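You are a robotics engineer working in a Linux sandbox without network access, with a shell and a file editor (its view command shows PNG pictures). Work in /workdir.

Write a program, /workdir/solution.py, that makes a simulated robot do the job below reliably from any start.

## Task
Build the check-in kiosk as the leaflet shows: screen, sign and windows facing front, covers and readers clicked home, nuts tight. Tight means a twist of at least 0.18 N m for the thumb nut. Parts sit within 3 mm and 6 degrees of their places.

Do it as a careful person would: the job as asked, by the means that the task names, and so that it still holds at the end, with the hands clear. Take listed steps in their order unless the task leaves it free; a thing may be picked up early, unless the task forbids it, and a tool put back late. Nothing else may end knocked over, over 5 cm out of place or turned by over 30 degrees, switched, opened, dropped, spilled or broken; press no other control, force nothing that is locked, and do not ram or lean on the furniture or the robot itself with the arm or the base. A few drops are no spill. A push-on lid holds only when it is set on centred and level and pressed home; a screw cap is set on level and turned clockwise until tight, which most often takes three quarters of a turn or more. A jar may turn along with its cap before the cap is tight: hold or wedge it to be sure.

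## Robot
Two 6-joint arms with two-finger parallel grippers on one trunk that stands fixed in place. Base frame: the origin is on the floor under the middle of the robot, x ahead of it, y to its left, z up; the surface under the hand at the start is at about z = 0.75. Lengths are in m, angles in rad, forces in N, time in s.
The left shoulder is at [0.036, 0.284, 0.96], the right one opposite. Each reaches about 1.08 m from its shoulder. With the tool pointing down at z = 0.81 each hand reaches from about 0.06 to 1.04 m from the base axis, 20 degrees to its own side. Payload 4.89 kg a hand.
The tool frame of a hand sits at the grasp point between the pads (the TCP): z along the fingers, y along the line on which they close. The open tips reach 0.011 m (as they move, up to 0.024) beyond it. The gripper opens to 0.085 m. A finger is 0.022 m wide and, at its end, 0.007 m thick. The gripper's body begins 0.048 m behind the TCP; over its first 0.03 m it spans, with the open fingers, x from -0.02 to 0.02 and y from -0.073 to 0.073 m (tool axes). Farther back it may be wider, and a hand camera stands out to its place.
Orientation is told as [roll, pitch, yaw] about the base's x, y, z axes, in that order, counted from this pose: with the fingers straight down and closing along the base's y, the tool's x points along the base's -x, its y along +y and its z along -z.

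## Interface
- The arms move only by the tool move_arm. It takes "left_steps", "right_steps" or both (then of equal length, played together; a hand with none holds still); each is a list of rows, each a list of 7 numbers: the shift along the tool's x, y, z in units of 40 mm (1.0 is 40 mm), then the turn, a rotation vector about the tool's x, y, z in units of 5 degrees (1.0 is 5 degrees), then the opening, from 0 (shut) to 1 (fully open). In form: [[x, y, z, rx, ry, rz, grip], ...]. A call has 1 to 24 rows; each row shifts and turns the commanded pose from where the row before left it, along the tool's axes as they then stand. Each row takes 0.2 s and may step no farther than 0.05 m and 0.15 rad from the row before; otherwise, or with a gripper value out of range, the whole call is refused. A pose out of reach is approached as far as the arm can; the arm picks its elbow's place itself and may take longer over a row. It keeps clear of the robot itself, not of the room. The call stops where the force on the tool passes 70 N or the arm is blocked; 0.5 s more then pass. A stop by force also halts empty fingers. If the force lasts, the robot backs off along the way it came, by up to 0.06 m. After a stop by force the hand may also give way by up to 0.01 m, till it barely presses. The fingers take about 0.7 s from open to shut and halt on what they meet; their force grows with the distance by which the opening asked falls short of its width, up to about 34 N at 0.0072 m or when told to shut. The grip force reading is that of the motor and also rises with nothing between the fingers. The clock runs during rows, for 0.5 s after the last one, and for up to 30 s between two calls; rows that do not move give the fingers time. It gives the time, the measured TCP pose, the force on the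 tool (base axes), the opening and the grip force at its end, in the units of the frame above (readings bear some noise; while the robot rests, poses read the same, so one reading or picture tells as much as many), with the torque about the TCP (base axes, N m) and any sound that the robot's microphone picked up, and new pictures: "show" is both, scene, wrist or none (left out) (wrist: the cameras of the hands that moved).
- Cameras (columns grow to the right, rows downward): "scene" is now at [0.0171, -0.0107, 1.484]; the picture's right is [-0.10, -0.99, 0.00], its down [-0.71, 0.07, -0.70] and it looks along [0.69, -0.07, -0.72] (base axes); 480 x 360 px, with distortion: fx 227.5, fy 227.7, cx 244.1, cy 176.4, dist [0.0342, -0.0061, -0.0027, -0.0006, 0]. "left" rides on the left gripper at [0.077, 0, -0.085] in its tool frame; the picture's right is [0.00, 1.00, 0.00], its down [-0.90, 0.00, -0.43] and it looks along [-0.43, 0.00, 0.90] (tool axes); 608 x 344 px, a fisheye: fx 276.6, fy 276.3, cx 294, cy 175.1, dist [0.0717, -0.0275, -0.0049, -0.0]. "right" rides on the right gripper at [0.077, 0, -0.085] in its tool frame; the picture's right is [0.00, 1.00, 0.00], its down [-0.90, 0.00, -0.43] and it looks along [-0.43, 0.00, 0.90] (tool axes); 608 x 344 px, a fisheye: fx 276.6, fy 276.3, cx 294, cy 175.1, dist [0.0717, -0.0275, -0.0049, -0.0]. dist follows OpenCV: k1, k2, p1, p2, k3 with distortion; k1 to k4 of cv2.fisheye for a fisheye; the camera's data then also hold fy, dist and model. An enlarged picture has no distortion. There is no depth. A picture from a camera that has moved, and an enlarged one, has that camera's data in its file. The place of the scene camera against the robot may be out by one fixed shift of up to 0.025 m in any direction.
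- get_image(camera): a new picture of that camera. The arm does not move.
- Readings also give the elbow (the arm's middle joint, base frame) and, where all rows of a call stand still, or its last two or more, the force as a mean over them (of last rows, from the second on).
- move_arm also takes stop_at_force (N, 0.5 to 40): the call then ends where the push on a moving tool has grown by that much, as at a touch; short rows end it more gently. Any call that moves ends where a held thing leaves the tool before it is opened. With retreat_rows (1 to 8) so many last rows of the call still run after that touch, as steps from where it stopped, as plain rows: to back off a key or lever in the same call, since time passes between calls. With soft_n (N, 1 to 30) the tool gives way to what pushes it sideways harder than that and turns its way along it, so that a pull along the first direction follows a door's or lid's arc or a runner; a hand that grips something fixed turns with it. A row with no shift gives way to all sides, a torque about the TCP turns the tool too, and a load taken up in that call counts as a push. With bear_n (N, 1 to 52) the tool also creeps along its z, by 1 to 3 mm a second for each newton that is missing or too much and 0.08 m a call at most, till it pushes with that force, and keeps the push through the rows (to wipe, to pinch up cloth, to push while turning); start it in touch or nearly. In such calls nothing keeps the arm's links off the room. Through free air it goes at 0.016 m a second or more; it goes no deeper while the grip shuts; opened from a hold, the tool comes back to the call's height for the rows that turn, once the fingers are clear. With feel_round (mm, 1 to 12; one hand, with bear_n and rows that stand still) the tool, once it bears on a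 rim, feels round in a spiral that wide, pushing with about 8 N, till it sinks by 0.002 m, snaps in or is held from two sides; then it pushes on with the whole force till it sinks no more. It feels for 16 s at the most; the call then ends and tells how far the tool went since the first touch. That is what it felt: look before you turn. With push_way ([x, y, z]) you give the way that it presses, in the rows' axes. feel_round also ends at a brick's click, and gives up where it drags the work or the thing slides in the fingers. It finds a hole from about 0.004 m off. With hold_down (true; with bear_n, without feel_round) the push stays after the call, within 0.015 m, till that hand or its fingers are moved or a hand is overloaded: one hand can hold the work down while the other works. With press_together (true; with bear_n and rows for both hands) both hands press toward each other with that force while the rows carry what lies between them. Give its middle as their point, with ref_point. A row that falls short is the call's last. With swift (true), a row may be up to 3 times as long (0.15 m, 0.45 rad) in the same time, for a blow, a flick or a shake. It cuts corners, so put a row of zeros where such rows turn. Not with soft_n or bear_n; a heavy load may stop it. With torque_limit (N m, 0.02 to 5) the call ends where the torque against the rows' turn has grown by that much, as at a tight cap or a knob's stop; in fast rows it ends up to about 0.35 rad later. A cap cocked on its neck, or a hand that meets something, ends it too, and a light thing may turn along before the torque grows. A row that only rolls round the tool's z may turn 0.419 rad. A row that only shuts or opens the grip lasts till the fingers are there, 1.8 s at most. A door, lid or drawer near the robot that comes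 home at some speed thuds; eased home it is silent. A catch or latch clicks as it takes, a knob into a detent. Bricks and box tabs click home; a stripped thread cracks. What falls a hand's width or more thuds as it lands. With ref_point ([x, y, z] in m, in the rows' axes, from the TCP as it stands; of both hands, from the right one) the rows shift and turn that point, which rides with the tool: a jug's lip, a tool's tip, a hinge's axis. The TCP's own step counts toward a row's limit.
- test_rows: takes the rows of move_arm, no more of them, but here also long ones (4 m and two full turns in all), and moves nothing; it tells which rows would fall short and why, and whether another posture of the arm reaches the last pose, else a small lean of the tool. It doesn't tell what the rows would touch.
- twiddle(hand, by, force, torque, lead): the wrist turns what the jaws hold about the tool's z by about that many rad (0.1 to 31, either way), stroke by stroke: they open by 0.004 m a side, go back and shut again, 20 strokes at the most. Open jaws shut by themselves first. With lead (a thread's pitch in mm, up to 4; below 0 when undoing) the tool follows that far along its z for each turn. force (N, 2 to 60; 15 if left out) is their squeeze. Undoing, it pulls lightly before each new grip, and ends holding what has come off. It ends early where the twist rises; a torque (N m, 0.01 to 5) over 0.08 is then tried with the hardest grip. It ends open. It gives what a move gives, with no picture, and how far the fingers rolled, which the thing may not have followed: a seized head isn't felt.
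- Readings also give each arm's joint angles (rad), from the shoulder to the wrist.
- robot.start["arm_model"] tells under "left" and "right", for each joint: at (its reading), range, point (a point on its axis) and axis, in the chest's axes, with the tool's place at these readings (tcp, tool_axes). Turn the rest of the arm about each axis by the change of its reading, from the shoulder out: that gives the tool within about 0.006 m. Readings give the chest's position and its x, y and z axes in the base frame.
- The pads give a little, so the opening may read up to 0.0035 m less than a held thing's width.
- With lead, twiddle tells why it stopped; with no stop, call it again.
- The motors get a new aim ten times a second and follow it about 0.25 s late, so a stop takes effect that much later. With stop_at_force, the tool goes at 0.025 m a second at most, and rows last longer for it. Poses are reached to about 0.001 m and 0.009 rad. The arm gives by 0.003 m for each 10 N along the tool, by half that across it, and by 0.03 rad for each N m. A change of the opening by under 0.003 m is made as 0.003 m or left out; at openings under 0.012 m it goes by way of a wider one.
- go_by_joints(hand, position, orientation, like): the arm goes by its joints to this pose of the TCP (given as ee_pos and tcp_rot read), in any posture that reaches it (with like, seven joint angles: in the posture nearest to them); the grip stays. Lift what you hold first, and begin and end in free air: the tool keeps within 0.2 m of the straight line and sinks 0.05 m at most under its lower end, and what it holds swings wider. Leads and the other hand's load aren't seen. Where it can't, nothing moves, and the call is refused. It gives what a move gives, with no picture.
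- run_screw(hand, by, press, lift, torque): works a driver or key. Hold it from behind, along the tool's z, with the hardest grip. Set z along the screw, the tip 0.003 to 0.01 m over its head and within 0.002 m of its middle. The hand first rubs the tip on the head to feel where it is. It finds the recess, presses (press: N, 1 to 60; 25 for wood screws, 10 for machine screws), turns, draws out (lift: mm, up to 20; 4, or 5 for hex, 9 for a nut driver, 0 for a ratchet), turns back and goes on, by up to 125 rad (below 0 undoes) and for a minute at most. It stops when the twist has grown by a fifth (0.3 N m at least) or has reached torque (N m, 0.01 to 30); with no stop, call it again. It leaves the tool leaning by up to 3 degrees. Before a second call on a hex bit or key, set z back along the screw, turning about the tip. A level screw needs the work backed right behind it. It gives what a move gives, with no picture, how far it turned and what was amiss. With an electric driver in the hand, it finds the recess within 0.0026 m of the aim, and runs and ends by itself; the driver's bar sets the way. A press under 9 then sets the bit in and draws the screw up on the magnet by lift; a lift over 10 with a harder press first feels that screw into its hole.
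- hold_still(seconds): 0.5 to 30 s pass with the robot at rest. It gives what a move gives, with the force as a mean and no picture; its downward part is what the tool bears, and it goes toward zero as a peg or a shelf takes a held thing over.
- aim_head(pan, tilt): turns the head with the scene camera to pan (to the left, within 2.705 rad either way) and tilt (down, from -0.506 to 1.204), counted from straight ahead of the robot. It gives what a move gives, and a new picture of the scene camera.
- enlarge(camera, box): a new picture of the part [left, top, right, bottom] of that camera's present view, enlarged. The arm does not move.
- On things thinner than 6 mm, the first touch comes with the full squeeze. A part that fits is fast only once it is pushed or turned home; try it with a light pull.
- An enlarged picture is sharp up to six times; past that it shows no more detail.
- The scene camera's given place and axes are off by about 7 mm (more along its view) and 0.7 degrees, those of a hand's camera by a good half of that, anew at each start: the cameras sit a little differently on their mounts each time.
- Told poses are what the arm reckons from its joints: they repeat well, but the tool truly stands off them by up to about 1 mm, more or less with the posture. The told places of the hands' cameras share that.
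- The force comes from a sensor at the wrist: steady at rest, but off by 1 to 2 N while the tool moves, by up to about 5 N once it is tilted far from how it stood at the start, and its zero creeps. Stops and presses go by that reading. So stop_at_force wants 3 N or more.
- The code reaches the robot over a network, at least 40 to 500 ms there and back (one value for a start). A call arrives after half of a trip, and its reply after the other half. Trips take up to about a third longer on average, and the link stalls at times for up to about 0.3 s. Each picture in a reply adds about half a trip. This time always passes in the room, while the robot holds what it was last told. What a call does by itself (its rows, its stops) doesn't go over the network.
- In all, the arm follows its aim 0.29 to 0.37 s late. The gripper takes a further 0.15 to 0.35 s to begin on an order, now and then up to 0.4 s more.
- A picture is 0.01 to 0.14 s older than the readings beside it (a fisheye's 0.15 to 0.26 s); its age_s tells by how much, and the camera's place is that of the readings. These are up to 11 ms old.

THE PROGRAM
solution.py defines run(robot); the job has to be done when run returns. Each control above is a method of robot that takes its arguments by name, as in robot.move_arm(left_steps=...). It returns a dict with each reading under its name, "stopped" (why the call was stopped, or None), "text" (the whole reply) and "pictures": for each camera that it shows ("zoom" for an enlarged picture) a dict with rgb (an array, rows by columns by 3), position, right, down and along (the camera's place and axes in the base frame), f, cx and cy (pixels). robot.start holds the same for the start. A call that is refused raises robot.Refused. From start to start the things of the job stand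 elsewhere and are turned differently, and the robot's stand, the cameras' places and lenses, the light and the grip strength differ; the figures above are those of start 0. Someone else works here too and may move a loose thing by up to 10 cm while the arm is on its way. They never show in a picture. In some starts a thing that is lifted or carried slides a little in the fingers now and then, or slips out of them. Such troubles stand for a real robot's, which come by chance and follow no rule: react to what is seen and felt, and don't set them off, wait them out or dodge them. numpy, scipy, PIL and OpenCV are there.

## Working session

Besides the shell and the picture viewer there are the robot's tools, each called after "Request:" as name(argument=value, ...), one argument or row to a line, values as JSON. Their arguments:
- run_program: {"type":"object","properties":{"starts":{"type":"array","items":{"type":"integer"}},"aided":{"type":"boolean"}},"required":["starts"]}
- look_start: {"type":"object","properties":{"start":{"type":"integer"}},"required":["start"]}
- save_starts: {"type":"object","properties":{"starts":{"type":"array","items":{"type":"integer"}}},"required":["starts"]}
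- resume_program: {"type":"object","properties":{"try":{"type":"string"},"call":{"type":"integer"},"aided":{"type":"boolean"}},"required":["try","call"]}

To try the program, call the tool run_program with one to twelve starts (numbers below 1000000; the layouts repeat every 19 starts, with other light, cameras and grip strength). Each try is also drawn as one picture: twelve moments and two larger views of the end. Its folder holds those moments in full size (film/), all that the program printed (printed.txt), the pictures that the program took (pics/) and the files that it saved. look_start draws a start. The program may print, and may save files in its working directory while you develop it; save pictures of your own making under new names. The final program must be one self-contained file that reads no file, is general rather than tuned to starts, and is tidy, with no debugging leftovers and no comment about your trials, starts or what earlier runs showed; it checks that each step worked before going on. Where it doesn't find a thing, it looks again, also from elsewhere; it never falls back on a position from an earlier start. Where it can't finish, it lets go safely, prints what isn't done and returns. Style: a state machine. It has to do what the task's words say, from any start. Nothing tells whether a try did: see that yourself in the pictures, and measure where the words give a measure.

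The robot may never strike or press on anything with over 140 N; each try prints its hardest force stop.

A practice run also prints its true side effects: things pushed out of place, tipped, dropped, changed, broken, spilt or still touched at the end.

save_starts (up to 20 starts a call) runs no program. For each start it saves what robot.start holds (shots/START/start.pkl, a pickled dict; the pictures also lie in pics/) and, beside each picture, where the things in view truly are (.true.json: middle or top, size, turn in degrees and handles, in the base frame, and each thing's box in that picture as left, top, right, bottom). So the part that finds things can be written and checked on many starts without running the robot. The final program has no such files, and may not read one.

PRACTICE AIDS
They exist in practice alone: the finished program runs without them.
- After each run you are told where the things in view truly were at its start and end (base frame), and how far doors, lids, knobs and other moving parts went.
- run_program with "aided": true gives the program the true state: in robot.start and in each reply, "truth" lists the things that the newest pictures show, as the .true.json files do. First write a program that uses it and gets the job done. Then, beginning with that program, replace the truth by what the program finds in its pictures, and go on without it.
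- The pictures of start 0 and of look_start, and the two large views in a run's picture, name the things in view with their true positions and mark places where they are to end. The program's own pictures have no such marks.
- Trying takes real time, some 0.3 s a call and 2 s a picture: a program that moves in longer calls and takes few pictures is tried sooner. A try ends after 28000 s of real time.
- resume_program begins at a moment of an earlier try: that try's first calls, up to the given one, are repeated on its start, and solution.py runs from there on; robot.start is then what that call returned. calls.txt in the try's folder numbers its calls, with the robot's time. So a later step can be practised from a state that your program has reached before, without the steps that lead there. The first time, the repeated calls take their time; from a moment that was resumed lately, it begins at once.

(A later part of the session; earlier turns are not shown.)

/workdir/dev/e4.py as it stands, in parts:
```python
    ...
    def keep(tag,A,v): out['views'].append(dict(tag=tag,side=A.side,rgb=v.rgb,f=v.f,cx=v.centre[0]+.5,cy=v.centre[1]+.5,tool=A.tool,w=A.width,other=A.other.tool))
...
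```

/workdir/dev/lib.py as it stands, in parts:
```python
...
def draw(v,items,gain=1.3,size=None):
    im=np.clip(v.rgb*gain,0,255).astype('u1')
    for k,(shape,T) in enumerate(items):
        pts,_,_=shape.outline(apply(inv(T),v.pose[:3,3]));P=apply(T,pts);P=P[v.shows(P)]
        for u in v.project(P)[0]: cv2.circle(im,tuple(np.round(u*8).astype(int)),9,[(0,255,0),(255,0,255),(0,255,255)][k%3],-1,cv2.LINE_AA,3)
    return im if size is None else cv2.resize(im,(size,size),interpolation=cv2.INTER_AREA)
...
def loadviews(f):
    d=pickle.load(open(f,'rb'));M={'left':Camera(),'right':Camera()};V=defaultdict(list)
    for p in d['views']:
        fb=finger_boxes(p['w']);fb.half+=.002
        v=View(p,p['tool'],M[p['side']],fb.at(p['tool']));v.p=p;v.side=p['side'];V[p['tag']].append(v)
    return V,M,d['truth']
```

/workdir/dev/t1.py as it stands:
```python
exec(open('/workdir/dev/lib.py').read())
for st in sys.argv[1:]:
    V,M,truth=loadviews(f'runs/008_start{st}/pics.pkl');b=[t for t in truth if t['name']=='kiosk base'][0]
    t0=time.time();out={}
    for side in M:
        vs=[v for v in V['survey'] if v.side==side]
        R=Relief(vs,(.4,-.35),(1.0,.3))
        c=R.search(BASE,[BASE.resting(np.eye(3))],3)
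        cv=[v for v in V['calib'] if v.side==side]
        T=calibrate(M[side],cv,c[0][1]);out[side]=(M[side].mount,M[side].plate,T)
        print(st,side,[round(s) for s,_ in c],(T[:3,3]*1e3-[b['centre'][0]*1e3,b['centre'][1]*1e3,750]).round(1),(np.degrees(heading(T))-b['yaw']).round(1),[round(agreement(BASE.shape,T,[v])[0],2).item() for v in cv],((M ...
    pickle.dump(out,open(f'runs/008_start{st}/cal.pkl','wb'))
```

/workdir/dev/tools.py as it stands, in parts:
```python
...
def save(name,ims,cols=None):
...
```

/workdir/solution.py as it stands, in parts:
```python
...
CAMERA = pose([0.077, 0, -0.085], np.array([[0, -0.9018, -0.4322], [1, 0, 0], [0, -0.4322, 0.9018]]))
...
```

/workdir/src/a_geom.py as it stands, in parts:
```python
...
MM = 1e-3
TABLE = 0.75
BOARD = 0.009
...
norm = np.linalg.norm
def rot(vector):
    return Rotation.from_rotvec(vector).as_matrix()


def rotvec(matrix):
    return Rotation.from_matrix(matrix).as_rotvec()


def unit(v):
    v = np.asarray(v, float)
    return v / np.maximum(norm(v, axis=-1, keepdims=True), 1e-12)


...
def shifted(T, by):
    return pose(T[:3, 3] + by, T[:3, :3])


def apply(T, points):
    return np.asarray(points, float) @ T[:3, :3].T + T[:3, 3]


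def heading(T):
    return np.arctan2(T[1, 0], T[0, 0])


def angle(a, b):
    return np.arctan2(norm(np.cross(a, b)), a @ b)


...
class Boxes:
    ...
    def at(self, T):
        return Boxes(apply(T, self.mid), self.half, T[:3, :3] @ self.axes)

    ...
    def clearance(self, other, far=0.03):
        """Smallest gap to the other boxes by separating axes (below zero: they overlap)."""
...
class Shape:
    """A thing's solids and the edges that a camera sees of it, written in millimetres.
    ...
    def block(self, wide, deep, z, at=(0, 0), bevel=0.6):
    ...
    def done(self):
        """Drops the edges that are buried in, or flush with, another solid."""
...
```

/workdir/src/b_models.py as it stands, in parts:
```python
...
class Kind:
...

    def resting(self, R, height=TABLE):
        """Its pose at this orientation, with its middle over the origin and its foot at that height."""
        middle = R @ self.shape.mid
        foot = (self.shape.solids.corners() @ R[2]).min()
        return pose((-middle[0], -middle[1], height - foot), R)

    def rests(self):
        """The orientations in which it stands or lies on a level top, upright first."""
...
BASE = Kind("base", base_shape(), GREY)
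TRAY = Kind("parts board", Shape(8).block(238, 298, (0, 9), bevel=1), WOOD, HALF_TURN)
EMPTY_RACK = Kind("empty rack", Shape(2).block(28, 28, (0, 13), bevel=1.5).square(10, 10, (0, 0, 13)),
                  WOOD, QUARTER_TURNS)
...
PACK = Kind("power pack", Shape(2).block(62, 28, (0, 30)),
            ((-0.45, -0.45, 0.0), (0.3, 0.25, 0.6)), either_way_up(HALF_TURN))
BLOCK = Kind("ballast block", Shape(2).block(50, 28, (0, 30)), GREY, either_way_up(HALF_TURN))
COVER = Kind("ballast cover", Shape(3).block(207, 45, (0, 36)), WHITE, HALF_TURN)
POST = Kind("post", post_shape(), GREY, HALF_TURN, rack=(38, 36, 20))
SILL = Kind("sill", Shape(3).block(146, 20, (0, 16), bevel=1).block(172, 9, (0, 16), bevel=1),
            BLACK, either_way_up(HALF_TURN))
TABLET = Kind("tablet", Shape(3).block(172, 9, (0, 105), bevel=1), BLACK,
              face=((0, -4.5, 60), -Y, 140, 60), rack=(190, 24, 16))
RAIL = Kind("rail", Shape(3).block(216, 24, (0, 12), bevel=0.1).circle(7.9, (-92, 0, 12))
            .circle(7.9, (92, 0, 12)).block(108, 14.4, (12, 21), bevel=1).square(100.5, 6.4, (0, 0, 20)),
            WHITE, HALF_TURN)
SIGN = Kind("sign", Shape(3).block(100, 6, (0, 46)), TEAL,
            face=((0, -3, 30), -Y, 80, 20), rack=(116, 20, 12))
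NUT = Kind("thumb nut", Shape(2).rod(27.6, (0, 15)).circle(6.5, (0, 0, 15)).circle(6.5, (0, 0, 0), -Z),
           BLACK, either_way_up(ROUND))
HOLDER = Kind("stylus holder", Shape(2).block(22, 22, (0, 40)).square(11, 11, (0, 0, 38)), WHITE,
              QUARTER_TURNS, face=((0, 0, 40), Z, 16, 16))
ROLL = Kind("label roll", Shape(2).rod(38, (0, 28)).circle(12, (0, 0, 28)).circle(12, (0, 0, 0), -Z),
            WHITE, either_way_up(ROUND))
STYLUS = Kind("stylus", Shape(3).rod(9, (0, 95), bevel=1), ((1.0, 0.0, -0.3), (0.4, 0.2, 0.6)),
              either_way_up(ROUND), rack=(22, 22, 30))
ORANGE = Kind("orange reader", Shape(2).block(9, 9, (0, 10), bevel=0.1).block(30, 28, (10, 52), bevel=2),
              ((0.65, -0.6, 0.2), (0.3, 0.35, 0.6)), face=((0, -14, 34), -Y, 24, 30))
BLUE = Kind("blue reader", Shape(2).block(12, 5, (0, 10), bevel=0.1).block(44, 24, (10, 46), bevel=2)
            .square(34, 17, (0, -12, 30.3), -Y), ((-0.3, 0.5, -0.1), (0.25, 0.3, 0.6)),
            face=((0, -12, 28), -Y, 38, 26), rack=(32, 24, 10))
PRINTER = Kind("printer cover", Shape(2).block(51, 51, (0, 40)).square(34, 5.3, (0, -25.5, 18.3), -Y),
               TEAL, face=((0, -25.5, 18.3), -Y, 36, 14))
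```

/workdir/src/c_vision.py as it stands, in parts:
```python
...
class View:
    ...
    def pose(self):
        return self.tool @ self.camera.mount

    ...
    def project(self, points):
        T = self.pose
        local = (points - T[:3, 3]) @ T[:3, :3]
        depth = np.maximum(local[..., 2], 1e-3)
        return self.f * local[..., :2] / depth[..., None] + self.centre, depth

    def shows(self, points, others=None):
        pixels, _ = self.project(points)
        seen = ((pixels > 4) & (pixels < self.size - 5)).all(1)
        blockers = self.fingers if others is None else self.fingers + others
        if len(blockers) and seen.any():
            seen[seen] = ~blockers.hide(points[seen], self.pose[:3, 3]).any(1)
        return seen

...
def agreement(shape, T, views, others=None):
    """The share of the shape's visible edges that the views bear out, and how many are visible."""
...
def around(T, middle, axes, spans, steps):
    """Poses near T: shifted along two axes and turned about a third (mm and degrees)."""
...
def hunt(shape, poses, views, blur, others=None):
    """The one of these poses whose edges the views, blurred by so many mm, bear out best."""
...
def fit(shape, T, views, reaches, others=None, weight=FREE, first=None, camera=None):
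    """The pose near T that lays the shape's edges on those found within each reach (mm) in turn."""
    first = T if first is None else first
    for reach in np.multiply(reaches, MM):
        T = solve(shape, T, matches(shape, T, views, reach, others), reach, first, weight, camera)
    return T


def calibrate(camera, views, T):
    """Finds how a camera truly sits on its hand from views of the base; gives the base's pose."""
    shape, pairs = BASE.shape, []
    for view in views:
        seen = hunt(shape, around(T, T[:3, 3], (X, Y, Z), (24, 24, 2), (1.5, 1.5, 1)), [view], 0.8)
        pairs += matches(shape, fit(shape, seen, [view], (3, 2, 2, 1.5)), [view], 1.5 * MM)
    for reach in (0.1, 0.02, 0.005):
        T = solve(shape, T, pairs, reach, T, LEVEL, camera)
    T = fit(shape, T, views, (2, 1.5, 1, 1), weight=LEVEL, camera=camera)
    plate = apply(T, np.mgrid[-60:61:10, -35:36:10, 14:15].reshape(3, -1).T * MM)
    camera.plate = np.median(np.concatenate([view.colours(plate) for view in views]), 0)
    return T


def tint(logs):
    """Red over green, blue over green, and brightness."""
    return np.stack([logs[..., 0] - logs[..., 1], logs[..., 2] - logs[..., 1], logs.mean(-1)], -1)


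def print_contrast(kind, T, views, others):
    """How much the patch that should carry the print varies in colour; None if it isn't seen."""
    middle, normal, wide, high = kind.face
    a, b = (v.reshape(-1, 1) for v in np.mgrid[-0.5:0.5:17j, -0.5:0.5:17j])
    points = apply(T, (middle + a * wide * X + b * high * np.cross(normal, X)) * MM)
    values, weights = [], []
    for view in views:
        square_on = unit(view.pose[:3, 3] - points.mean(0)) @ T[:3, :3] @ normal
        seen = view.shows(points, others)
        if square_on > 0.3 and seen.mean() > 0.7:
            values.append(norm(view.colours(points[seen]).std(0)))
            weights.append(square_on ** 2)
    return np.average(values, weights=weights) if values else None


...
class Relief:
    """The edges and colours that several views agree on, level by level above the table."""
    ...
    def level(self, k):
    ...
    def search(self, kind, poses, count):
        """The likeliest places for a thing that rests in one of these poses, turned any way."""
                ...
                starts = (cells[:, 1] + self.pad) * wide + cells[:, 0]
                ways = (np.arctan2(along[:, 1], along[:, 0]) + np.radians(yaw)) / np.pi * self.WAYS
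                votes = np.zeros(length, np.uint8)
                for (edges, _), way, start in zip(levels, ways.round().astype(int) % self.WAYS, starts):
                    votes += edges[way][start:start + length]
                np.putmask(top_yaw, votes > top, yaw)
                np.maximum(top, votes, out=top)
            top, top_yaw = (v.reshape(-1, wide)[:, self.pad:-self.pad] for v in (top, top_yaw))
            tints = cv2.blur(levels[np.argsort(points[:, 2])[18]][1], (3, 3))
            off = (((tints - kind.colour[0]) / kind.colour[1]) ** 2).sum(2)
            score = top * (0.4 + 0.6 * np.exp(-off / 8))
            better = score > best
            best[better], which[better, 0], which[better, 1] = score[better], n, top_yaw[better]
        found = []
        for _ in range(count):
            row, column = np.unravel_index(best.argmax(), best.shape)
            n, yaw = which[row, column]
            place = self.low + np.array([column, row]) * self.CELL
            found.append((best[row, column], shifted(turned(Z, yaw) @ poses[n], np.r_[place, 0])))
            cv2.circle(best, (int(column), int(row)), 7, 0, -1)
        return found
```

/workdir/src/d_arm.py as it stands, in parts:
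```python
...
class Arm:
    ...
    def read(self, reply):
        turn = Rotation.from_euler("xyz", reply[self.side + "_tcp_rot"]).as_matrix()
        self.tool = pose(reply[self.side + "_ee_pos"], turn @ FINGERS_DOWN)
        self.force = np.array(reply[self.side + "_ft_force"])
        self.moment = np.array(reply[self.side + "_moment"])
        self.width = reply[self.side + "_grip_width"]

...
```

```bash
cd /workdir && python - <<'E'
s=open('/workdir/src/c_vision.py').read()
s=s.replace("(24, 24, 2), (1.5, 1.5, 1))","(27, 27, 3), (1.5, 1.5, 1))")
s=s.replace('''            tints = cv2.blur(levels[np.argsort(points[:, 2])[18]][1], (3, 3))
            off = (((tints - kind.colour[0]) / kind.colour[1]) ** 2).sum(2)
            score = top * (0.4 + 0.6 * np.exp(-off / 8))
''','''            patch = int(np.clip(0.7 * np.ptp(points[:, :2], axis=0).min() / self.CELL, 2, 12))
            tints = levels[np.argsort(points[:, 2])[18]][1]
            score = top * (0.4 + 0.6 * cv2.blur(kind.likeness(tints), (patch, patch)))
''')
s=s.replace('''def print_contrast(''','''def top_tint(kind, T, views, others):
    """The colour of the side that is uppermost."""
    solid = kind.shape.solids[[kind.shape.solids.half.prod(1).argmax()]].at(T)
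    up = np.abs(solid.axes[0, 2]).argmax()
    grid = np.insert(np.mgrid[-0.7:0.7:5j, -0.7:0.7:5j].reshape(2, -1).T, up, np.sign(solid.axes[0, 2, up]), 1)
    points = solid.mid + (grid * solid.half) @ solid.axes[0].T
    seen = [(view, points[view.shows(points, others)]) for view in views]
    colours = [view.colours(points) - view.camera.plate for view, points in seen if len(points)]
    return np.median(tint(np.concatenate(colours)), 0) if colours else kind.colour[0]


def print_contrast(''')
s+='''

def examine(kind, T, views, others, reaches=(5, 4, 3, 2, 1.5)):
    """Fits a thing near T whichever way it faces; gives how well it is borne out, and its pose."""
    shape, best = kind.shape, (-1, 0, T)
    views = [view for view in views if view.shows(apply(T, shape.mid[None]))[0] or shape.size.max() > 0.1]
    T = fit(shape, T, views, reaches, others)
    for turn in kind.alike:
        guess = fit(shape, T @ turn, views, (2, 1.5, 1.2), others)
        score = agreement(shape, guess, views, others)[0]
        contrast = kind.face and print_contrast(kind, guess, views, others)
        printed = 0 if contrast is None else 2 * np.clip(contrast - 0.12, -0.1, 0.15)
        best = max(best, (score + printed, score, guess), key=lambda entry: entry[0])
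    _, score, T = best
    return score * (0.4 + 0.6 * kind.likeness(top_tint(kind, T, views, others))), T
'''
open('/workdir/src/c_vision.py','w').write(s)
s=open('/workdir/src/b_models.py').read()
s=s.replace('''    def resting(self''','''    def likeness(self, tints):
        return np.exp(-(((tints - self.colour[0]) / self.colour[1]) ** 2).sum(-1) / 8).astype(np.float32)

    def resting(self''')
s=s.replace('''        return found


def base_shape''','''        return found

    def stances(self, any_side):
        """The poses to look for: on the table, on a board, or propped on a board's edge."""
        small = self.shape.size.max() < 0.07
        leans = [rot(rot(Z * k * np.pi / 3) @ X * 0.3) for k in range(6 * small)]
        poses = []
        for R in self.rests()[:None if any_side else 1]:
            poses += [self.resting(R, TABLE + height) for height in (0, BOARD / 2, BOARD, 0.014)]
            poses += [self.resting(lean @ R) for lean in leans]
        return poses


def base_shape''')
open('/workdir/src/b_models.py','w').write(s)
E
cat > dev/t2.py <<'E'
exec(open('/workdir/dev/lib.py').read())
NAMES={'power pack':PACK,'ballast block':BLOCK,'frame post':POST,'tablet sill':SILL,'check-in tablet':TABLET,'frame rail':RAIL,'header sign':SIGN,'label roll':ROLL,'stylus holder':HOLDER,'stylus':STYLUS,'ballast cover':COVER,'thumb nut':NUT}
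def load(st):
    V,M,truth=loadviews(f'runs/008_start{st}/pics.pkl');cal=pickle.load(open(f'runs/008_start{st}/cal.pkl','rb'))
    for s in M: M[s].mount,M[s].plate,B=cal[s]
    return V,M,truth,B
if __name__=='__main__':
  for st in sys.argv[1:]:
    V,M,truth,B=load(st);t0=time.time();vs=V['survey']
    R=Relief(vs,(.33,-.78),(1.1,.68));known=BASE.shape.solids.at(B);res=[]
    for kind,n in((TRAY,2),(POST,2),(TABLET,1),(SIGN,1),(COVER,1),(RAIL,1),(SILL,1),(PRINTER,1),(BLUE,1),(STYLUS,1),(PACK,1),(ORANGE,1),(ROLL,1),(NUT,2),(HOLDER,1),(BLOCK,2),(EMPTY_RACK,1)):
        poses=[kind.resting(np.eye(3))] if kind is TRAY else kind.stances(kind in(PACK,BLOCK,ORANGE,HOLDER))
        out=[]
        for s,T in R.search(kind,poses,12):
            if kind is not TRAY and kind.shape.solids.at(T).clearance(known)<-0.006 or len(out)>=n+2: continue
            sc,T=examine(kind,T,vs,known);out.append((sc,s,T))
        out.sort(key=lambda o:-o[0]);keep=[]
        for o in out:
            if all(norm(apply(o[2],kind.shape.mid)-apply(k[2],kind.shape.mid))>.015 for k in keep): keep.append(o)
        tr=[t for t in truth if NAMES.get(t['name']) is kind]
        txt=''
        for sc,s,T in keep[:n]:
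            c=apply(T,kind.shape.mid);e=min([(c-t['centre'])*1e3 for t in tr],key=norm) if tr else c*1e3
            txt+=' [%.2f %d e%s yaw%.0f tilt%.0f %s]'%(sc,s,e.round(1),np.degrees(heading(T)),np.degrees(angle(T[:3,2],Z)),top_tint(kind,T,vs,known).round(2))
        for sc,s,T in keep[:n]: known+=kind.shape.solids.at(T);res.append((kind.name,T))
        print(st,kind.name,txt,'next',['%.2f %d'%k[:2] for k in keep[n:]],round(time.time()-t0))
    pickle.dump(res,open(f'runs/008_start{st}/found.pkl','wb'))
E
export OMP_NUM_THREADS=1; python dev/t1.py 12; python dev/t2.py 0
```

```text
12 left [183, 110, 108] [ 0.1 -0.  -0.8] 0.1 [0.8, 0.79, 0.79, 0.83, 0.79, 0.79, 0.78] [ 1.4 -2.2 -5. ] [0.2 0.2 0.2] [104. 105. 104.] 2.9
12 right [151, 102, 97] [-1.6 -0.3  1.2] -1.3 [0.45, 0.42, 0.42, 0.53, 0.39, 0.45, 0.39] [-3.   9.6 -5.1] [-0.1 -1.5  0.5] [103. 105. 103.] 5.4
0 parts board  [0.60 155 e[ 684.2 -401.7  756.5] yaw-89 tilt1 [ 0.18 -0.26 -0.01]] [0.41 126 e[ 652.3 -401.7  754. ] yaw-88 tilt1 [ 0.17 -0.26  0.04]] next ['0.32 127', '0.27 120'] 2
0 post  [0.71 116 e[ 0.3  0.8 -0.4] yaw-91 tilt0 [ 0.03 -0.03  0.45]] [0.67 123 e[ 0.3  0.2 -0.6] yaw-90 tilt0 [ 0.03 -0.04  0.4 ]] next ['0.30 101', '0.28 108'] 6
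0 tablet  [0.71 236 e[1.5 0.9 2.7] yaw-90 tilt2 [ 0.03 -0.02 -0.27]] next ['0.51 205'] 9
0 sign  [0.78 231 e[-0.1  0.3 -0.1] yaw-90 tilt1 [-0.48 -0.03 -0.1 ]] next ['0.58 191'] 11
0 ballast cover  [0.82 229 e[ 0.2  0.4 -0.5] yaw73 tilt0 [ 0.03 -0.05  0.45]] next [] 12
0 rail  [0.74 215 e[ 0.4  0.4 -0.2] yaw-90 tilt0 [ 0.03 -0.05  0.34]] next ['0.57 163'] 16
0 sill  [0.82 205 e[-0.   0.7  0.6] yaw-17 tilt1 [ 0.03 -0.03 -0.44]] next ['0.58 163'] 17
0 printer cover  [0.83 227 e[ 718.1 -400.1  779.3] yaw-88 tilt0 [-0.57 -0.02 -0.12]] next ['0.17 99'] 20
0 blue reader  [0.73 231 e[ 716.  -317.7  785.6] yaw-88 tilt1 [-0.23  0.46 -0.15]] next ['0.17 110'] 21
0 stylus  [0.65 148 e[-0.2  0.   0.3] yaw-80 tilt0 [ 0.69 -0.07 -0.18]] next ['0.18 110', '0.18 96'] 22
0 power pack  [0.80 200 e[0.5 0.2 0.3] yaw-149 tilt17 [-0.59 -0.48 -0.32]] next ['0.39 120'] 25
0 orange reader  [0.68 121 e[ 907.5 -470.   764.6] yaw-16 tilt91 [ 0.54 -0.47  0.01]] next ['0.31 98'] 29
0 label roll  [0.81 232 e[0.2 0.6 0.5] yaw-92 tilt0 [ 0.04 -0.06  0.44]] next ['0.27 80', '0.26 80'] 30
0 thumb nut  [0.86 217 e[0.2 0.  0.7] yaw-34 tilt1 [ 0.03 -0.02 -0.48]] [0.85 222 e[-0.4  0.6  0.7] yaw-93 tilt0 [ 0.03 -0.02 -0.49]] next [] 31
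0 stylus holder  [0.69 223 e[0.2 0.3 0.1] yaw108 tilt90 [ 0.03 -0.04  0.45]] next ['0.40 143'] 32
0 ballast block  [0.73 225 e[-0.  -0.1 -0.9] yaw-74 tilt2 [ 0.02 -0.02  0.32]] [0.66 224 e[-0.7  0.6  0.8] yaw-55 tilt3 [ 0.02 -0.02  0.54]] next ['0.36 147'] 34
0 empty rack  [0.68 184 e[ 798.5 -472.8  765. ] yaw-89 tilt4 [ 0.18 -0.29  0.1 ]] next ['0.24 102', '0.24 105'] 35
```

```bash
cd /workdir && export OMP_NUM_THREADS=1; cat > /tmp/t.py <<'E'
__name__='x';exec(open('/workdir/dev/t2.py').read())
V,M,truth,B=load(12);M['right'].mount=CAMERA.copy();B=pickle.load(open('runs/008_start12/cal.pkl','rb'))['left'][2]
ims=[]
for v in V['calib'][:7]:
    seen=hunt(BASE.shape,around(B,B[:3,3],(X,Y,Z),(27,27,3),(1.5,1.5,1)),[v],.8);T=fit(BASE.shape,seen,[v],(3,2,2,1.5))
    print((seen[:3,3]-B[:3,3])*1e3,(T[:3,3]-B[:3,3])*1e3,np.degrees(rotvec(T[:3,:3]@B[:3,:3].T)),agreement(BASE.shape,T,[v]));ims.append(draw(v,[(BASE.shape,T)],size=450))
save('a',ims[:4],4)
E
python /tmp/t.py; (for s in 1 2 3 4 7; do python dev/t2.py $s > /tmp/d$s.txt; done &  for s in 9 11 15 16 18; do python dev/t2.py $s >/tmp/d$s.txt; done; wait); cat /tmp/d*.txt | sed 's/  */ /g' | sort -k2,3 -s | grep -E "board|orange|holder|block|pack|rack" | cut -c1-210
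```

```text
[-6.  -1.5  0. ] [-5.946 -1.905 -0.63 ] [2.542 0.2   0.932] (np.float64(0.4671229174177369), 694)
[-6. -3.  0.] [-4.52  -2.91  -2.539] [-0.704  0.207 -0.716] (np.float64(0.42357686293121044), 828)
[-1.5 -6.   0. ] [-1.019 -3.86  -2.797] [-0.202 -0.002  0.031] (np.float64(0.4434258741689821), 756)
[ 0.  -1.5  0. ] [ 0.03  -1.057 -2.412] [ 0.545  0.372 -0.523] (np.float64(0.5447584262354455), 664)
[-3.   4.5  0. ] [-3.276  4.468 -2.764] [ 0.63  -0.434 -0.587] (np.float64(0.5358010515145966), 658)
[-6.   4.5  0. ] [-6.053  4.798  0.289] [ 0.897  0.173 -0.273] (np.float64(0.5335652157935571), 720)
[6. 0. 0.] [ 3.817  0.98  -3.761] [ 0.147 -0.995 -0.727] (np.float64(0.5453407647833554), 715)
1 ballast block [0.62 195 e[-0.1 0.5 2.1] yaw16 tilt1 [ 0.02 -0.02 0.48]] next [] 34
11 ballast block [0.59 207 e[-1.3 -0. 0.3] yaw61 tilt2 [ 0.03 -0.03 0.3 ]] [0.56 199 e[-1.1 -0.4 0.9] yaw15 tilt3 [ 0.02 -0.02 0.47]] next [] 36
15 ballast block [0.53 155 e[ 0.2 1. -0.5] yaw-15 tilt13 [ 0.04 -0.05 0.2 ]] [0.51 183 e[-0.8 -0.9 0.5] yaw83 tilt2 [ 0.03 -0.02 0.45]] next [] 35
16 ballast block [0.67 208 e[ 0.8 0.8 -0.3] yaw-173 tilt90 [ 0.02 -0.02 0.42]] [0.47 151 e[ 2.2 -1.8 -1.5] yaw47 tilt12 [ 0.04 -0.07 0.15]] next ['0.38 156'] 34
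18 ballast block [0.66 175 e[-0.3 0.9 -1. ] yaw69 tilt6 [ 0.03 -0.04 0.19]] [0.60 222 e[-0.6 0.6 -0.5] yaw59 tilt7 [ 0.03 -0.03 0.38]] next [] 30
2 ballast block [0.63 207 e[-0.2 0.3 0.4] yaw65 tilt2 [ 0.02 -0.02 0.26]] [0.61 199 e[ 0.2 0.6 -0.2] yaw-51 tilt3 [ 0.03 -0.03 0.3 ]] next ['0.38 157', '0.35 150'] 40
3 ballast block [0.66 216 e[0.6 1.1 0.1] yaw-21 tilt3 [ 0.03 -0.02 0.47]] [0.62 196 e[0.9 0.4 0.4] yaw-80 tilt2 [ 0.03 -0.03 0.44]] next [] 34
4 ballast block [0.62 205 e[-0.2 -0.1 0.4] yaw-21 tilt2 [ 0.03 -0.03 0.55]] [0.55 180 e[ 0.2 0.7 -0. ] yaw-22 tilt2 [ 0.02 -0.02 0.35]] next ['0.33 147'] 35
7 ballast block [0.67 222 e[-0.5 -0.2 1.5] yaw1 tilt2 [ 0.03 -0. 0.32]] [0.63 169 e[0.4 0.3 1.8] yaw29 tilt11 [ 0.04 -0.01 0.06]] next [] 31
9 ballast block [0.62 209 e[0.3 0.2 0.2] yaw15 tilt2 [ 0.02 -0.01 0.52]] [0.58 168 e[ 0.2 1.9 -1.3] yaw51 tilt2 [ 0.02 -0.02 0.32]] next [] 35
1 empty rack [0.58 181 e[ 767.6 -336.3 766.1] yaw-91 tilt4 [ 0.18 -0.29 0.1 ]] next [] 34
11 empty rack [0.52 181 e[ 765.8 -487.1 764.6] yaw-90 tilt2 [ 0.18 -0.28 0.1 ]] next [] 37
15 empty rack [0.52 171 e[ 865.9 -491.3 764.9] yaw-89 tilt3 [ 0.18 -0.29 0.15]] next [] 36
16 empty rack [0.68 184 e[ 817.3 -436.1 764.9] yaw-92 tilt5 [ 0.19 -0.29 0.07]] next [] 35
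18 empty rack [0.65 182 e[ 658.4 -432.2 764.6] yaw-89 tilt1 [ 0.19 -0.29 0.1 ]] next [] 30
2 empty rack [0.64 191 e[ 817.3 -386.5 764.8] yaw-90 tilt3 [ 0.18 -0.28 0.06]] next ['0.17 106', '0.14 106'] 40
3 empty rack [0.62 189 e[ 817.7 -386.3 764.4] yaw-90 tilt4 [ 0.18 -0.3 0.13]] next ['0.20 105'] 35
4 empty rack [0.53 159 e[ 817.3 -387.3 764.7] yaw-91 tilt3 [ 0.18 -0.28 0.15]] next ['0.20 107', '0.19 107'] 36
7 empty rack [0.56 170 e[ 717. -485.5 765.4] yaw-89 tilt6 [ 0.18 -0.29 0.09]] next [] 31
9 empty rack [0.58 189 e[ 767.8 -537.3 764.4] yaw-90 tilt6 [ 0.19 -0.28 0.01]] next ['0.18 106', '0.18 107'] 36
1 orange reader [0.65 200 e[ 799.6 -367.5 773.7] yaw85 tilt91 [ 0.53 -0.45 0.06]] next [] 29
11 orange reader [0.63 187 e[ 832.6 -361.4 764.4] yaw32 tilt91 [ 0.54 -0.48 0.02]] next ['0.28 99'] 31
15 orange reader [0.46 168 e[ 876. -382.5 773.2] yaw163 tilt87 [ 0.56 -0.39 0.04]] next [] 30
16 orange reader [0.66 190 e[ 816.9 -469.9 772.6] yaw99 tilt90 [ 0.55 -0.49 0.06]] next [] 29
18 orange reader [0.68 209 e[ 625.8 -411.5 773.8] yaw-92 tilt89 [ 0.56 -0.54 0.02]] next [] 26
2 orange reader [0.71 205 e[ 808.2 -425.9 772.8] yaw-72 tilt92 [ 0.55 -0.51 0.02]] next ['0.17 108', '0.17 103'] 34
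3 orange reader [0.68 212 e[ 840.3 -317.3 773. ] yaw-23 tilt89 [ 0.54 -0.52 0.01]] next [] 29
4 orange reader [0.64 209 e[ 903.8 -417.7 763.5] yaw115 tilt91 [ 0.56 -0.52 0.1 ]] next [] 30
7 orange reader [0.61 184 e[ 698.5 -521. 774.8] yaw71 tilt93 [ 0.52 -0.49 0.08]] next ['0.32 106'] 26
9 orange reader [0.63 192 e[ 778.3 -583.4 772.9] yaw139 tilt92 [ 0.55 -0.46 -0.04]] next ['0.13 111'] 30
1 parts board [0.59 131 e[ 654.9 -261.4 756.1] yaw-90 tilt0 [ 0.17 -0.27 0.06]] [0.47 121 e[641.2 361. 756.4] yaw-90 tilt1 [ 0.14 -0.2 -0.2 ]] next ['0.43 112', '0.42 131'] 2
11 parts board [0.52 143 e[ 654.4 -412. 755.3] yaw-90 tilt1 [ 0.18 -0.26 0.02]] [0.41 123 e[655.5 212.9 754.8] yaw-90 tilt1 [ 0.09 -0.11 -0.25]] next ['0.36 140'] 2
15 parts board [0.48 151 e[ 751.5 -419. 756.7] yaw-88 tilt0 [ 0.18 -0.27 0.05]] [0.44 117 e[740. 161.6 754.8] yaw-90 tilt1 [ 0.16 -0.24 -0.06]] next ['0.35 120', '0.28 116'] 2
16 parts board [0.55 139 e[ 704.6 -361. 754.9] yaw-90 tilt1 [ 0.18 -0.26 0.02]] [0.39 142 e[674.7 232.6 754.8] yaw180 tilt0 [ 0.14 -0.19 -0. ]] next ['0.35 124', '0.21 115'] 2
18 parts board [0.62 150 e[ 546.6 -358.8 756.2] yaw-90 tilt1 [ 0.18 -0.27 0.02]] [0.44 130 e[542. 262.1 754.7] yaw-90 tilt0 [ 0.15 -0.22 -0.14]] next ['0.40 127'] 2
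2 parts board [0.55 136 e[ 705. -311.1 754.1] yaw-90 tilt1 [ 0.18 -0.26 -0.01]] [0.46 137 e[ 652.6 -311.2 753.8] yaw-90 tilt0 [ 0.17 -0.25 -0.01]] next ['0.43 130', '0.35 123'] 2
3 parts board [0.54 139 e[ 705.4 -311.9 755.8] yaw-90 tilt1 [ 0.17 -0.27 0.02]] [0.41 135 e[ 652.4 -311.9 756. ] yaw-89 tilt2 [ 0.17 -0.25 0.02]] next ['0.39 119', '0.24 120'] 2
4 parts board [0.47 133 e[ 704.8 -312.4 756.1] yaw-91 tilt1 [ 0.17 -0.26 0.05]] [0.43 128 e[ 654.4 -311.2 752.1] yaw-90 tilt1 [ 0.16 -0.24 0.07]] next ['0.33 124', '0.31 117'] 2
7 parts board [0.51 141 e[ 605.8 -410.8 756.7] yaw-90 tilt0 [ 0.17 -0.27 0.1 ]] [0.41 119 e[591.9 202. 754.1] yaw-91 tilt1 [ 0.15 -0.22 -0.19]] next ['0.37 132', '0.31 118'] 2
9 parts board [0.51 130 e[ 654.9 -460.6 755.8] yaw-90 tilt1 [ 0.18 -0.26 -0.03]] [0.41 134 e[ 604.7 -461.8 752.2] yaw-90 tilt2 [ 0.17 -0.25 -0.03]] next ['0.38 121', '0.28 121'] 2
1 power pack [0.65 205 e[0. 0.1 3.4] yaw73 tilt2 [-0.53 -0.42 -0.23]] next ['0.41 133'] 25
11 power pack [0.63 207 e[-1.1 0.4 1.6] yaw1 tilt12 [-0.6 -0.47 -0.4 ]] next [] 26
15 power pack [0.62 201 e[-1.3 -0.4 -0.4] yaw-35 tilt1 [-0.43 -0.38 -0.11]] next ['0.39 132'] 26
16 power pack [0.81 234 e[-0.2 0.9 0.3] yaw70 tilt1 [-0.56 -0.45 -0.24]] next ['0.37 128'] 26
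18 power pack [0.77 211 e[ 1.4 -0.6 1.4] yaw-165 tilt90 [-0.55 -0.45 -0.24]] next ['0.46 121'] 22
2 power pack [0.75 233 e[0.4 0.7 1.2] yaw-46 tilt0 [-0.5 -0.41 -0.2 ]] next ['0.39 128'] 29
3 power pack next [] 26
4 power pack [0.73 227 e[ 0.4 -0.5 1.3] yaw-45 tilt2 [-0.51 -0.43 -0.17]] next ['0.46 136'] 26
7 power pack [0.69 204 e[0.2 1.2 1.3] yaw-99 tilt93 [-0.59 -0.47 -0.21]] next ['0.22 129'] 22
9 power pack [0.68 203 e[1.3 0.8 0.4] yaw-83 tilt2 [-0.53 -0.43 -0.27]] next ['0.29 132'] 25
1 stylus holder [0.57 173 e[-0.8 1.9 2.2] yaw162 tilt5 [ 0.03 -0.05 0.39]] next [] 32
11 stylus holder [0.59 238 e[-1.4 -1.6 0.5] yaw88 tilt90 [ 0.03 -0.05 0.46]] next [] 34
15 stylus holder [0.60 152 e[-1.1 -0.6 0.8] yaw-9 tilt2 [ 0.04 -0.05 0.41]] next [] 33
16 stylus holder [0.64 189 e[-0.3 1.2 0.4] yaw49 tilt0 [ 0.03 -0.05 0.45]] next [] 32
18 stylus holder [0.70 184 e[-0.4 0.6 0.6] yaw-49 tilt1 [ 0.04 -0.05 0.44]] next [] 28
2 stylus holder [0.70 184 e[-0. 1.2 0.6] yaw-33 tilt1 [ 0.03 -0.05 0.39]] next [] 37
3 stylus holder [0.60 169 e[1.3 3.2 0.9] yaw69 tilt6 [ 0.03 -0.05 0.44]] next [] 32
4 stylus holder [0.66 175 e[-0.8 -0.8 2.1] yaw-54 tilt1 [ 0.03 -0.05 0.45]] next [] 33
7 stylus holder [0.65 194 e[0.1 0.9 1.4] yaw51 tilt1 [ 0.03 -0.05 0.48]] next [] 29
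9 stylus holder [0.60 176 e[ 1.2 -0.1 0.4] yaw33 tilt2 [ 0.03 -0.05 0.35]] next [] 33
```

```bash
cd /workdir && export OMP_NUM_THREADS=1; cat > /tmp/t.py <<'E'
__name__='x';exec(open('/workdir/dev/t2.py').read())
ims=[]
for st in (3,16):
    V,M,truth,B=load(st);R=Relief(V['survey'],(.4,-.6),(1.0,.6));R.CELL=2*MM
    e,t=R.level(3);W=R.cells[0]+2*R.pad
    E=np.max([x.reshape(-1,W)[R.pad:-R.pad,R.pad:-R.pad] for x in e],0)
    im=np.clip(np.dstack([t[...,2]+t[...,0],t[...,2],t[...,2]+t[...,1]])*200+120,0,255).astype('u1')
    ims+=[cv2.resize(np.rot90(a),None,fx=1.5,fy=1.5) for a in(im,np.dstack([E*36]*3))]
save('b',ims,2)
E
python /tmp/t.py
```

```text
(no output)
```

View /workdir/v/a.png

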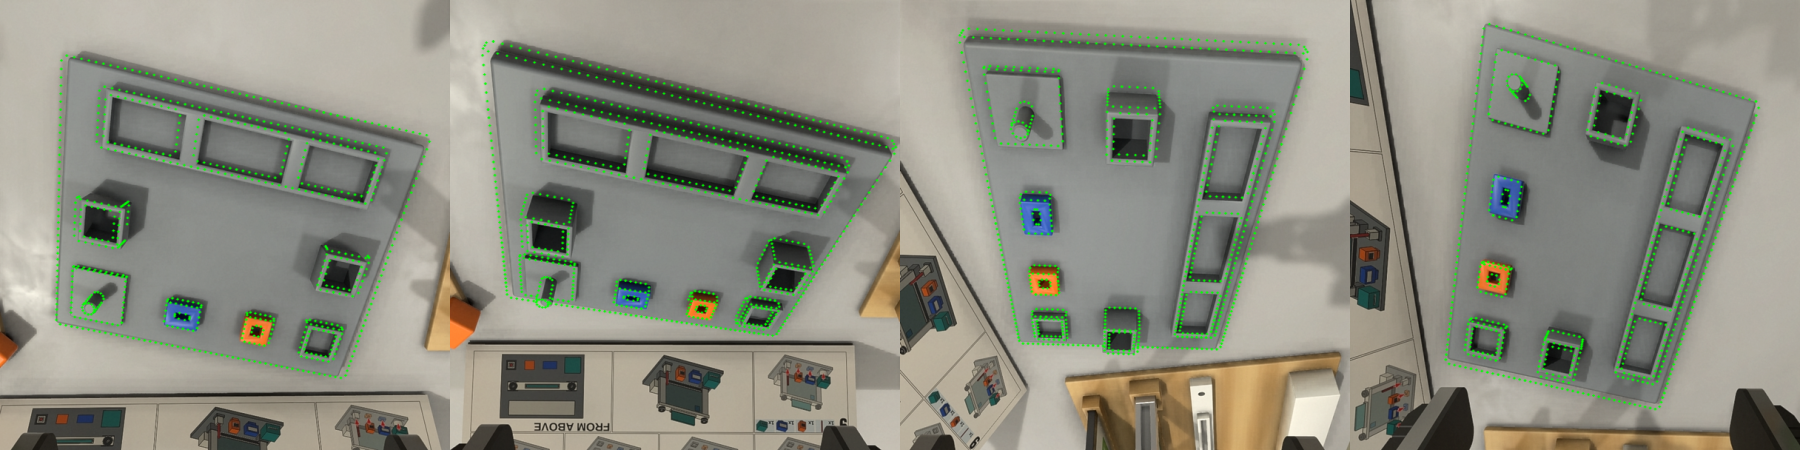

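View /workdir/v/b.png

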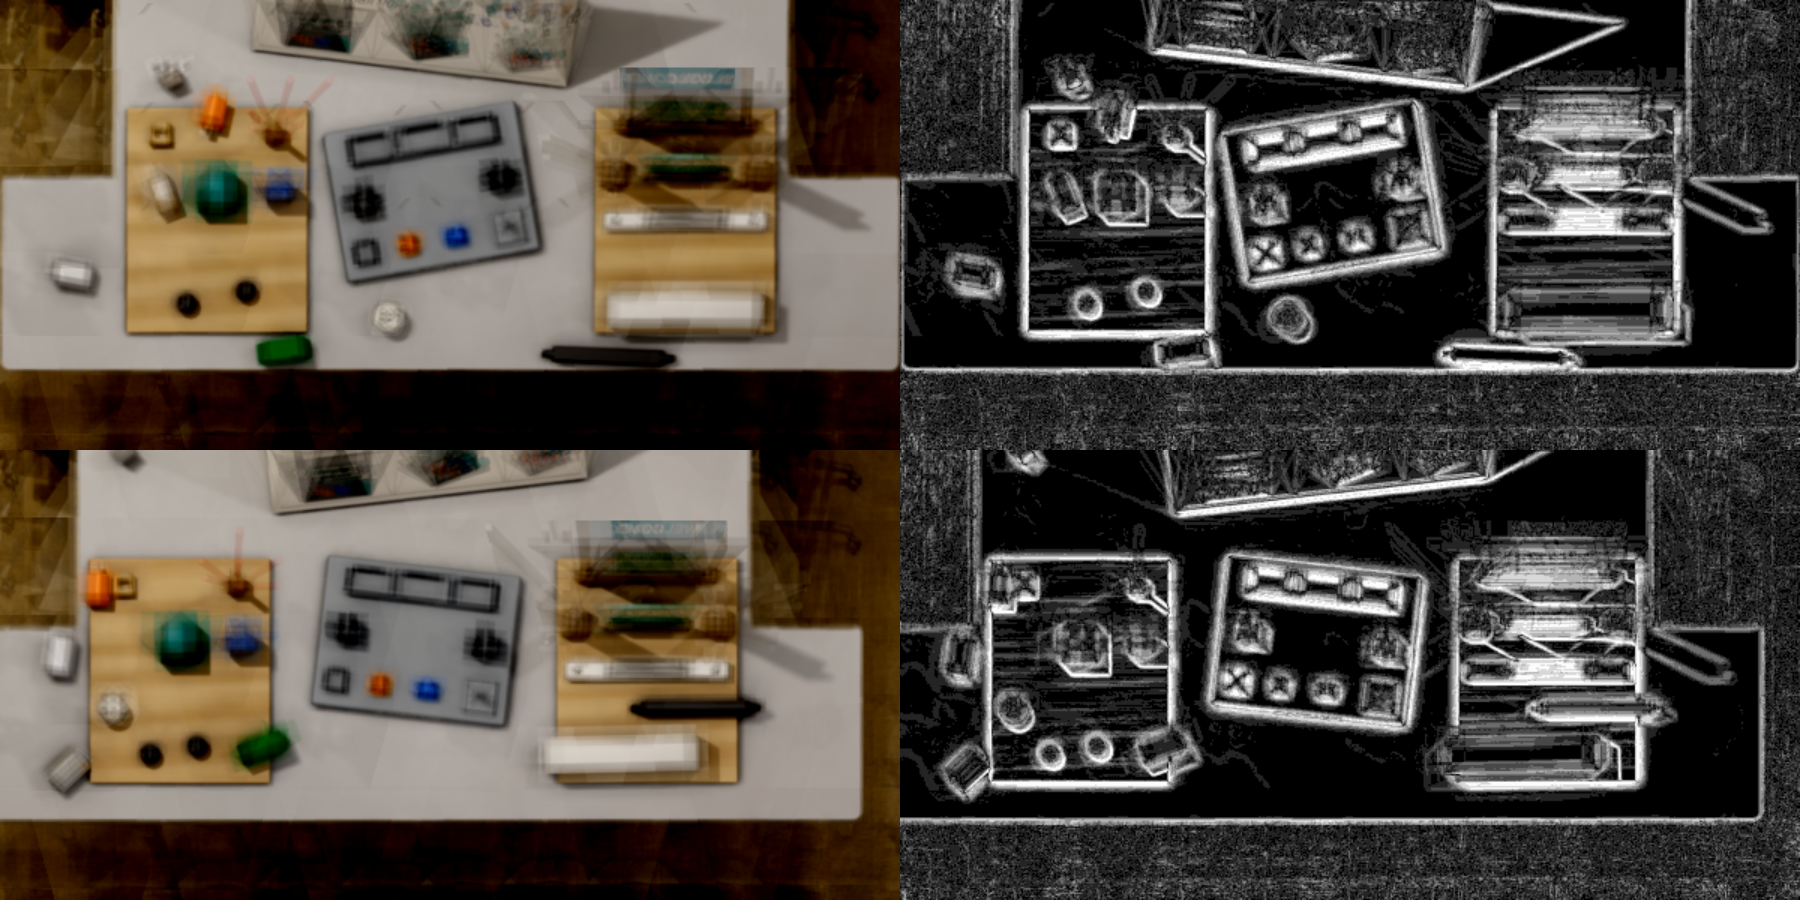

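```bash
cd /workdir && export OMP_NUM_THREADS=1; python - <<'E'
s=open('/workdir/src/c_vision.py').read()
s=s.replace('''        seen = hunt(shape, around(T, T[:3, 3], (X, Y, Z), (27, 27, 3), (1.5, 1.5, 1)), [view], 0.8)
''','''        ray = unit(T[:3, 3] - view.pose[:3, 3])
        poses = [around(shifted(T, ray * far * MM), T[:3, 3], (X, Y, Z), (22, 22, 2), (2, 2, 1))
                 for far in (-16, -8, 0, 8, 16)]
        seen = hunt(shape, np.concatenate(poses), [view], 0.8)
''')
open('/workdir/src/c_vision.py','w').write(s)
E
python dev/t1.py 12 0; cat > /tmp/t.py <<'E'
__name__='x';exec(open('/workdir/dev/t2.py').read())
V,M,truth,B=load(18);vs=V['survey']+V['calib']
sh=Shape(10).block(420,1,(0,297)).done()
R=Relief(V['survey'],(.6,-.4),(1.1,.3))
e,t=R.level(2);W=R.cells[0]+2*R.pad
E=np.max([x.reshape(-1,W)[R.pad:-R.pad,R.pad:-R.pad] for x in e],0)
best=[]
for yaw in range(-110,-70):
  for x in np.arange(.70,.80,.003):
    P=apply(pose([x,-.066,0],rot(Z*np.radians(yaw))),np.c_[np.linspace(-.15,.15,30),np.zeros((30,2))]);c=((P[:,:2]-R.low)/R.CELL).round().astype(int)
    best.append((E[c[:,1],c[:,0]].sum(),yaw,x))
print(max(best));_,yaw,x=max(best)
T=pose([x,-.066,.756],rot(Z*np.radians(yaw))@rot(X*np.radians(-30)))
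def orth(v,T):
    gx,gz=np.meshgrid(np.arange(-260,260)*MM,np.arange(320,-20,-1)*MM);P=apply(T,np.stack([gx,0*gx,gz],-1));u,_=v.project(P)
    return cv2.remap(v.rgb,u[...,0].astype('f4'),u[...,1].astype('f4'),cv2.INTER_LINEAR)
ims=[orth(v,T) for v in vs];ims.sort(key=lambda i:-(i.sum(2)>0).mean())
save('a',ims[:6],3)
E
python /tmp/t.py
```

```text
12 left [183, 110, 108] [ 0.2 -0.  -0.8] 0.1 [0.8, 0.79, 0.79, 0.83, 0.78, 0.79, 0.78] [ 1.5 -2.3 -5. ] [0.2 0.2 0.2] [104. 105. 104.] 3.0
12 right [151, 102, 97] [-0.3 -0.1 -0.6] -0.2 [0.78, 0.79, 0.8, 0.82, 0.76, 0.8, 0.79] [ 0.1  1.4 -8.1] [-0.3  0.1 -0.2] [103. 105. 103.] 5.8
0 left [166, 137, 129] [ 1.1  0.7 -0.9] 0.3 [0.79, 0.77, 0.81, 0.78, 0.78, 0.8, 0.82] [ 1.  -5.6  4.4] [ 0.1 -0.2 -0.2] [ 97. 102. 108.] 3.0
0 right [186, 116, 115] [ 0.5  0.3 -0.3] 0.1 [0.76, 0.77, 0.77, 0.77, 0.75, 0.73, 0.78] [ 6.1 -2.7 -1.8] [ 0.4 -0.1 -0.1] [ 85.  95. 102.] 5.8
(np.uint64(202), -94, np.float64(0.79))
```

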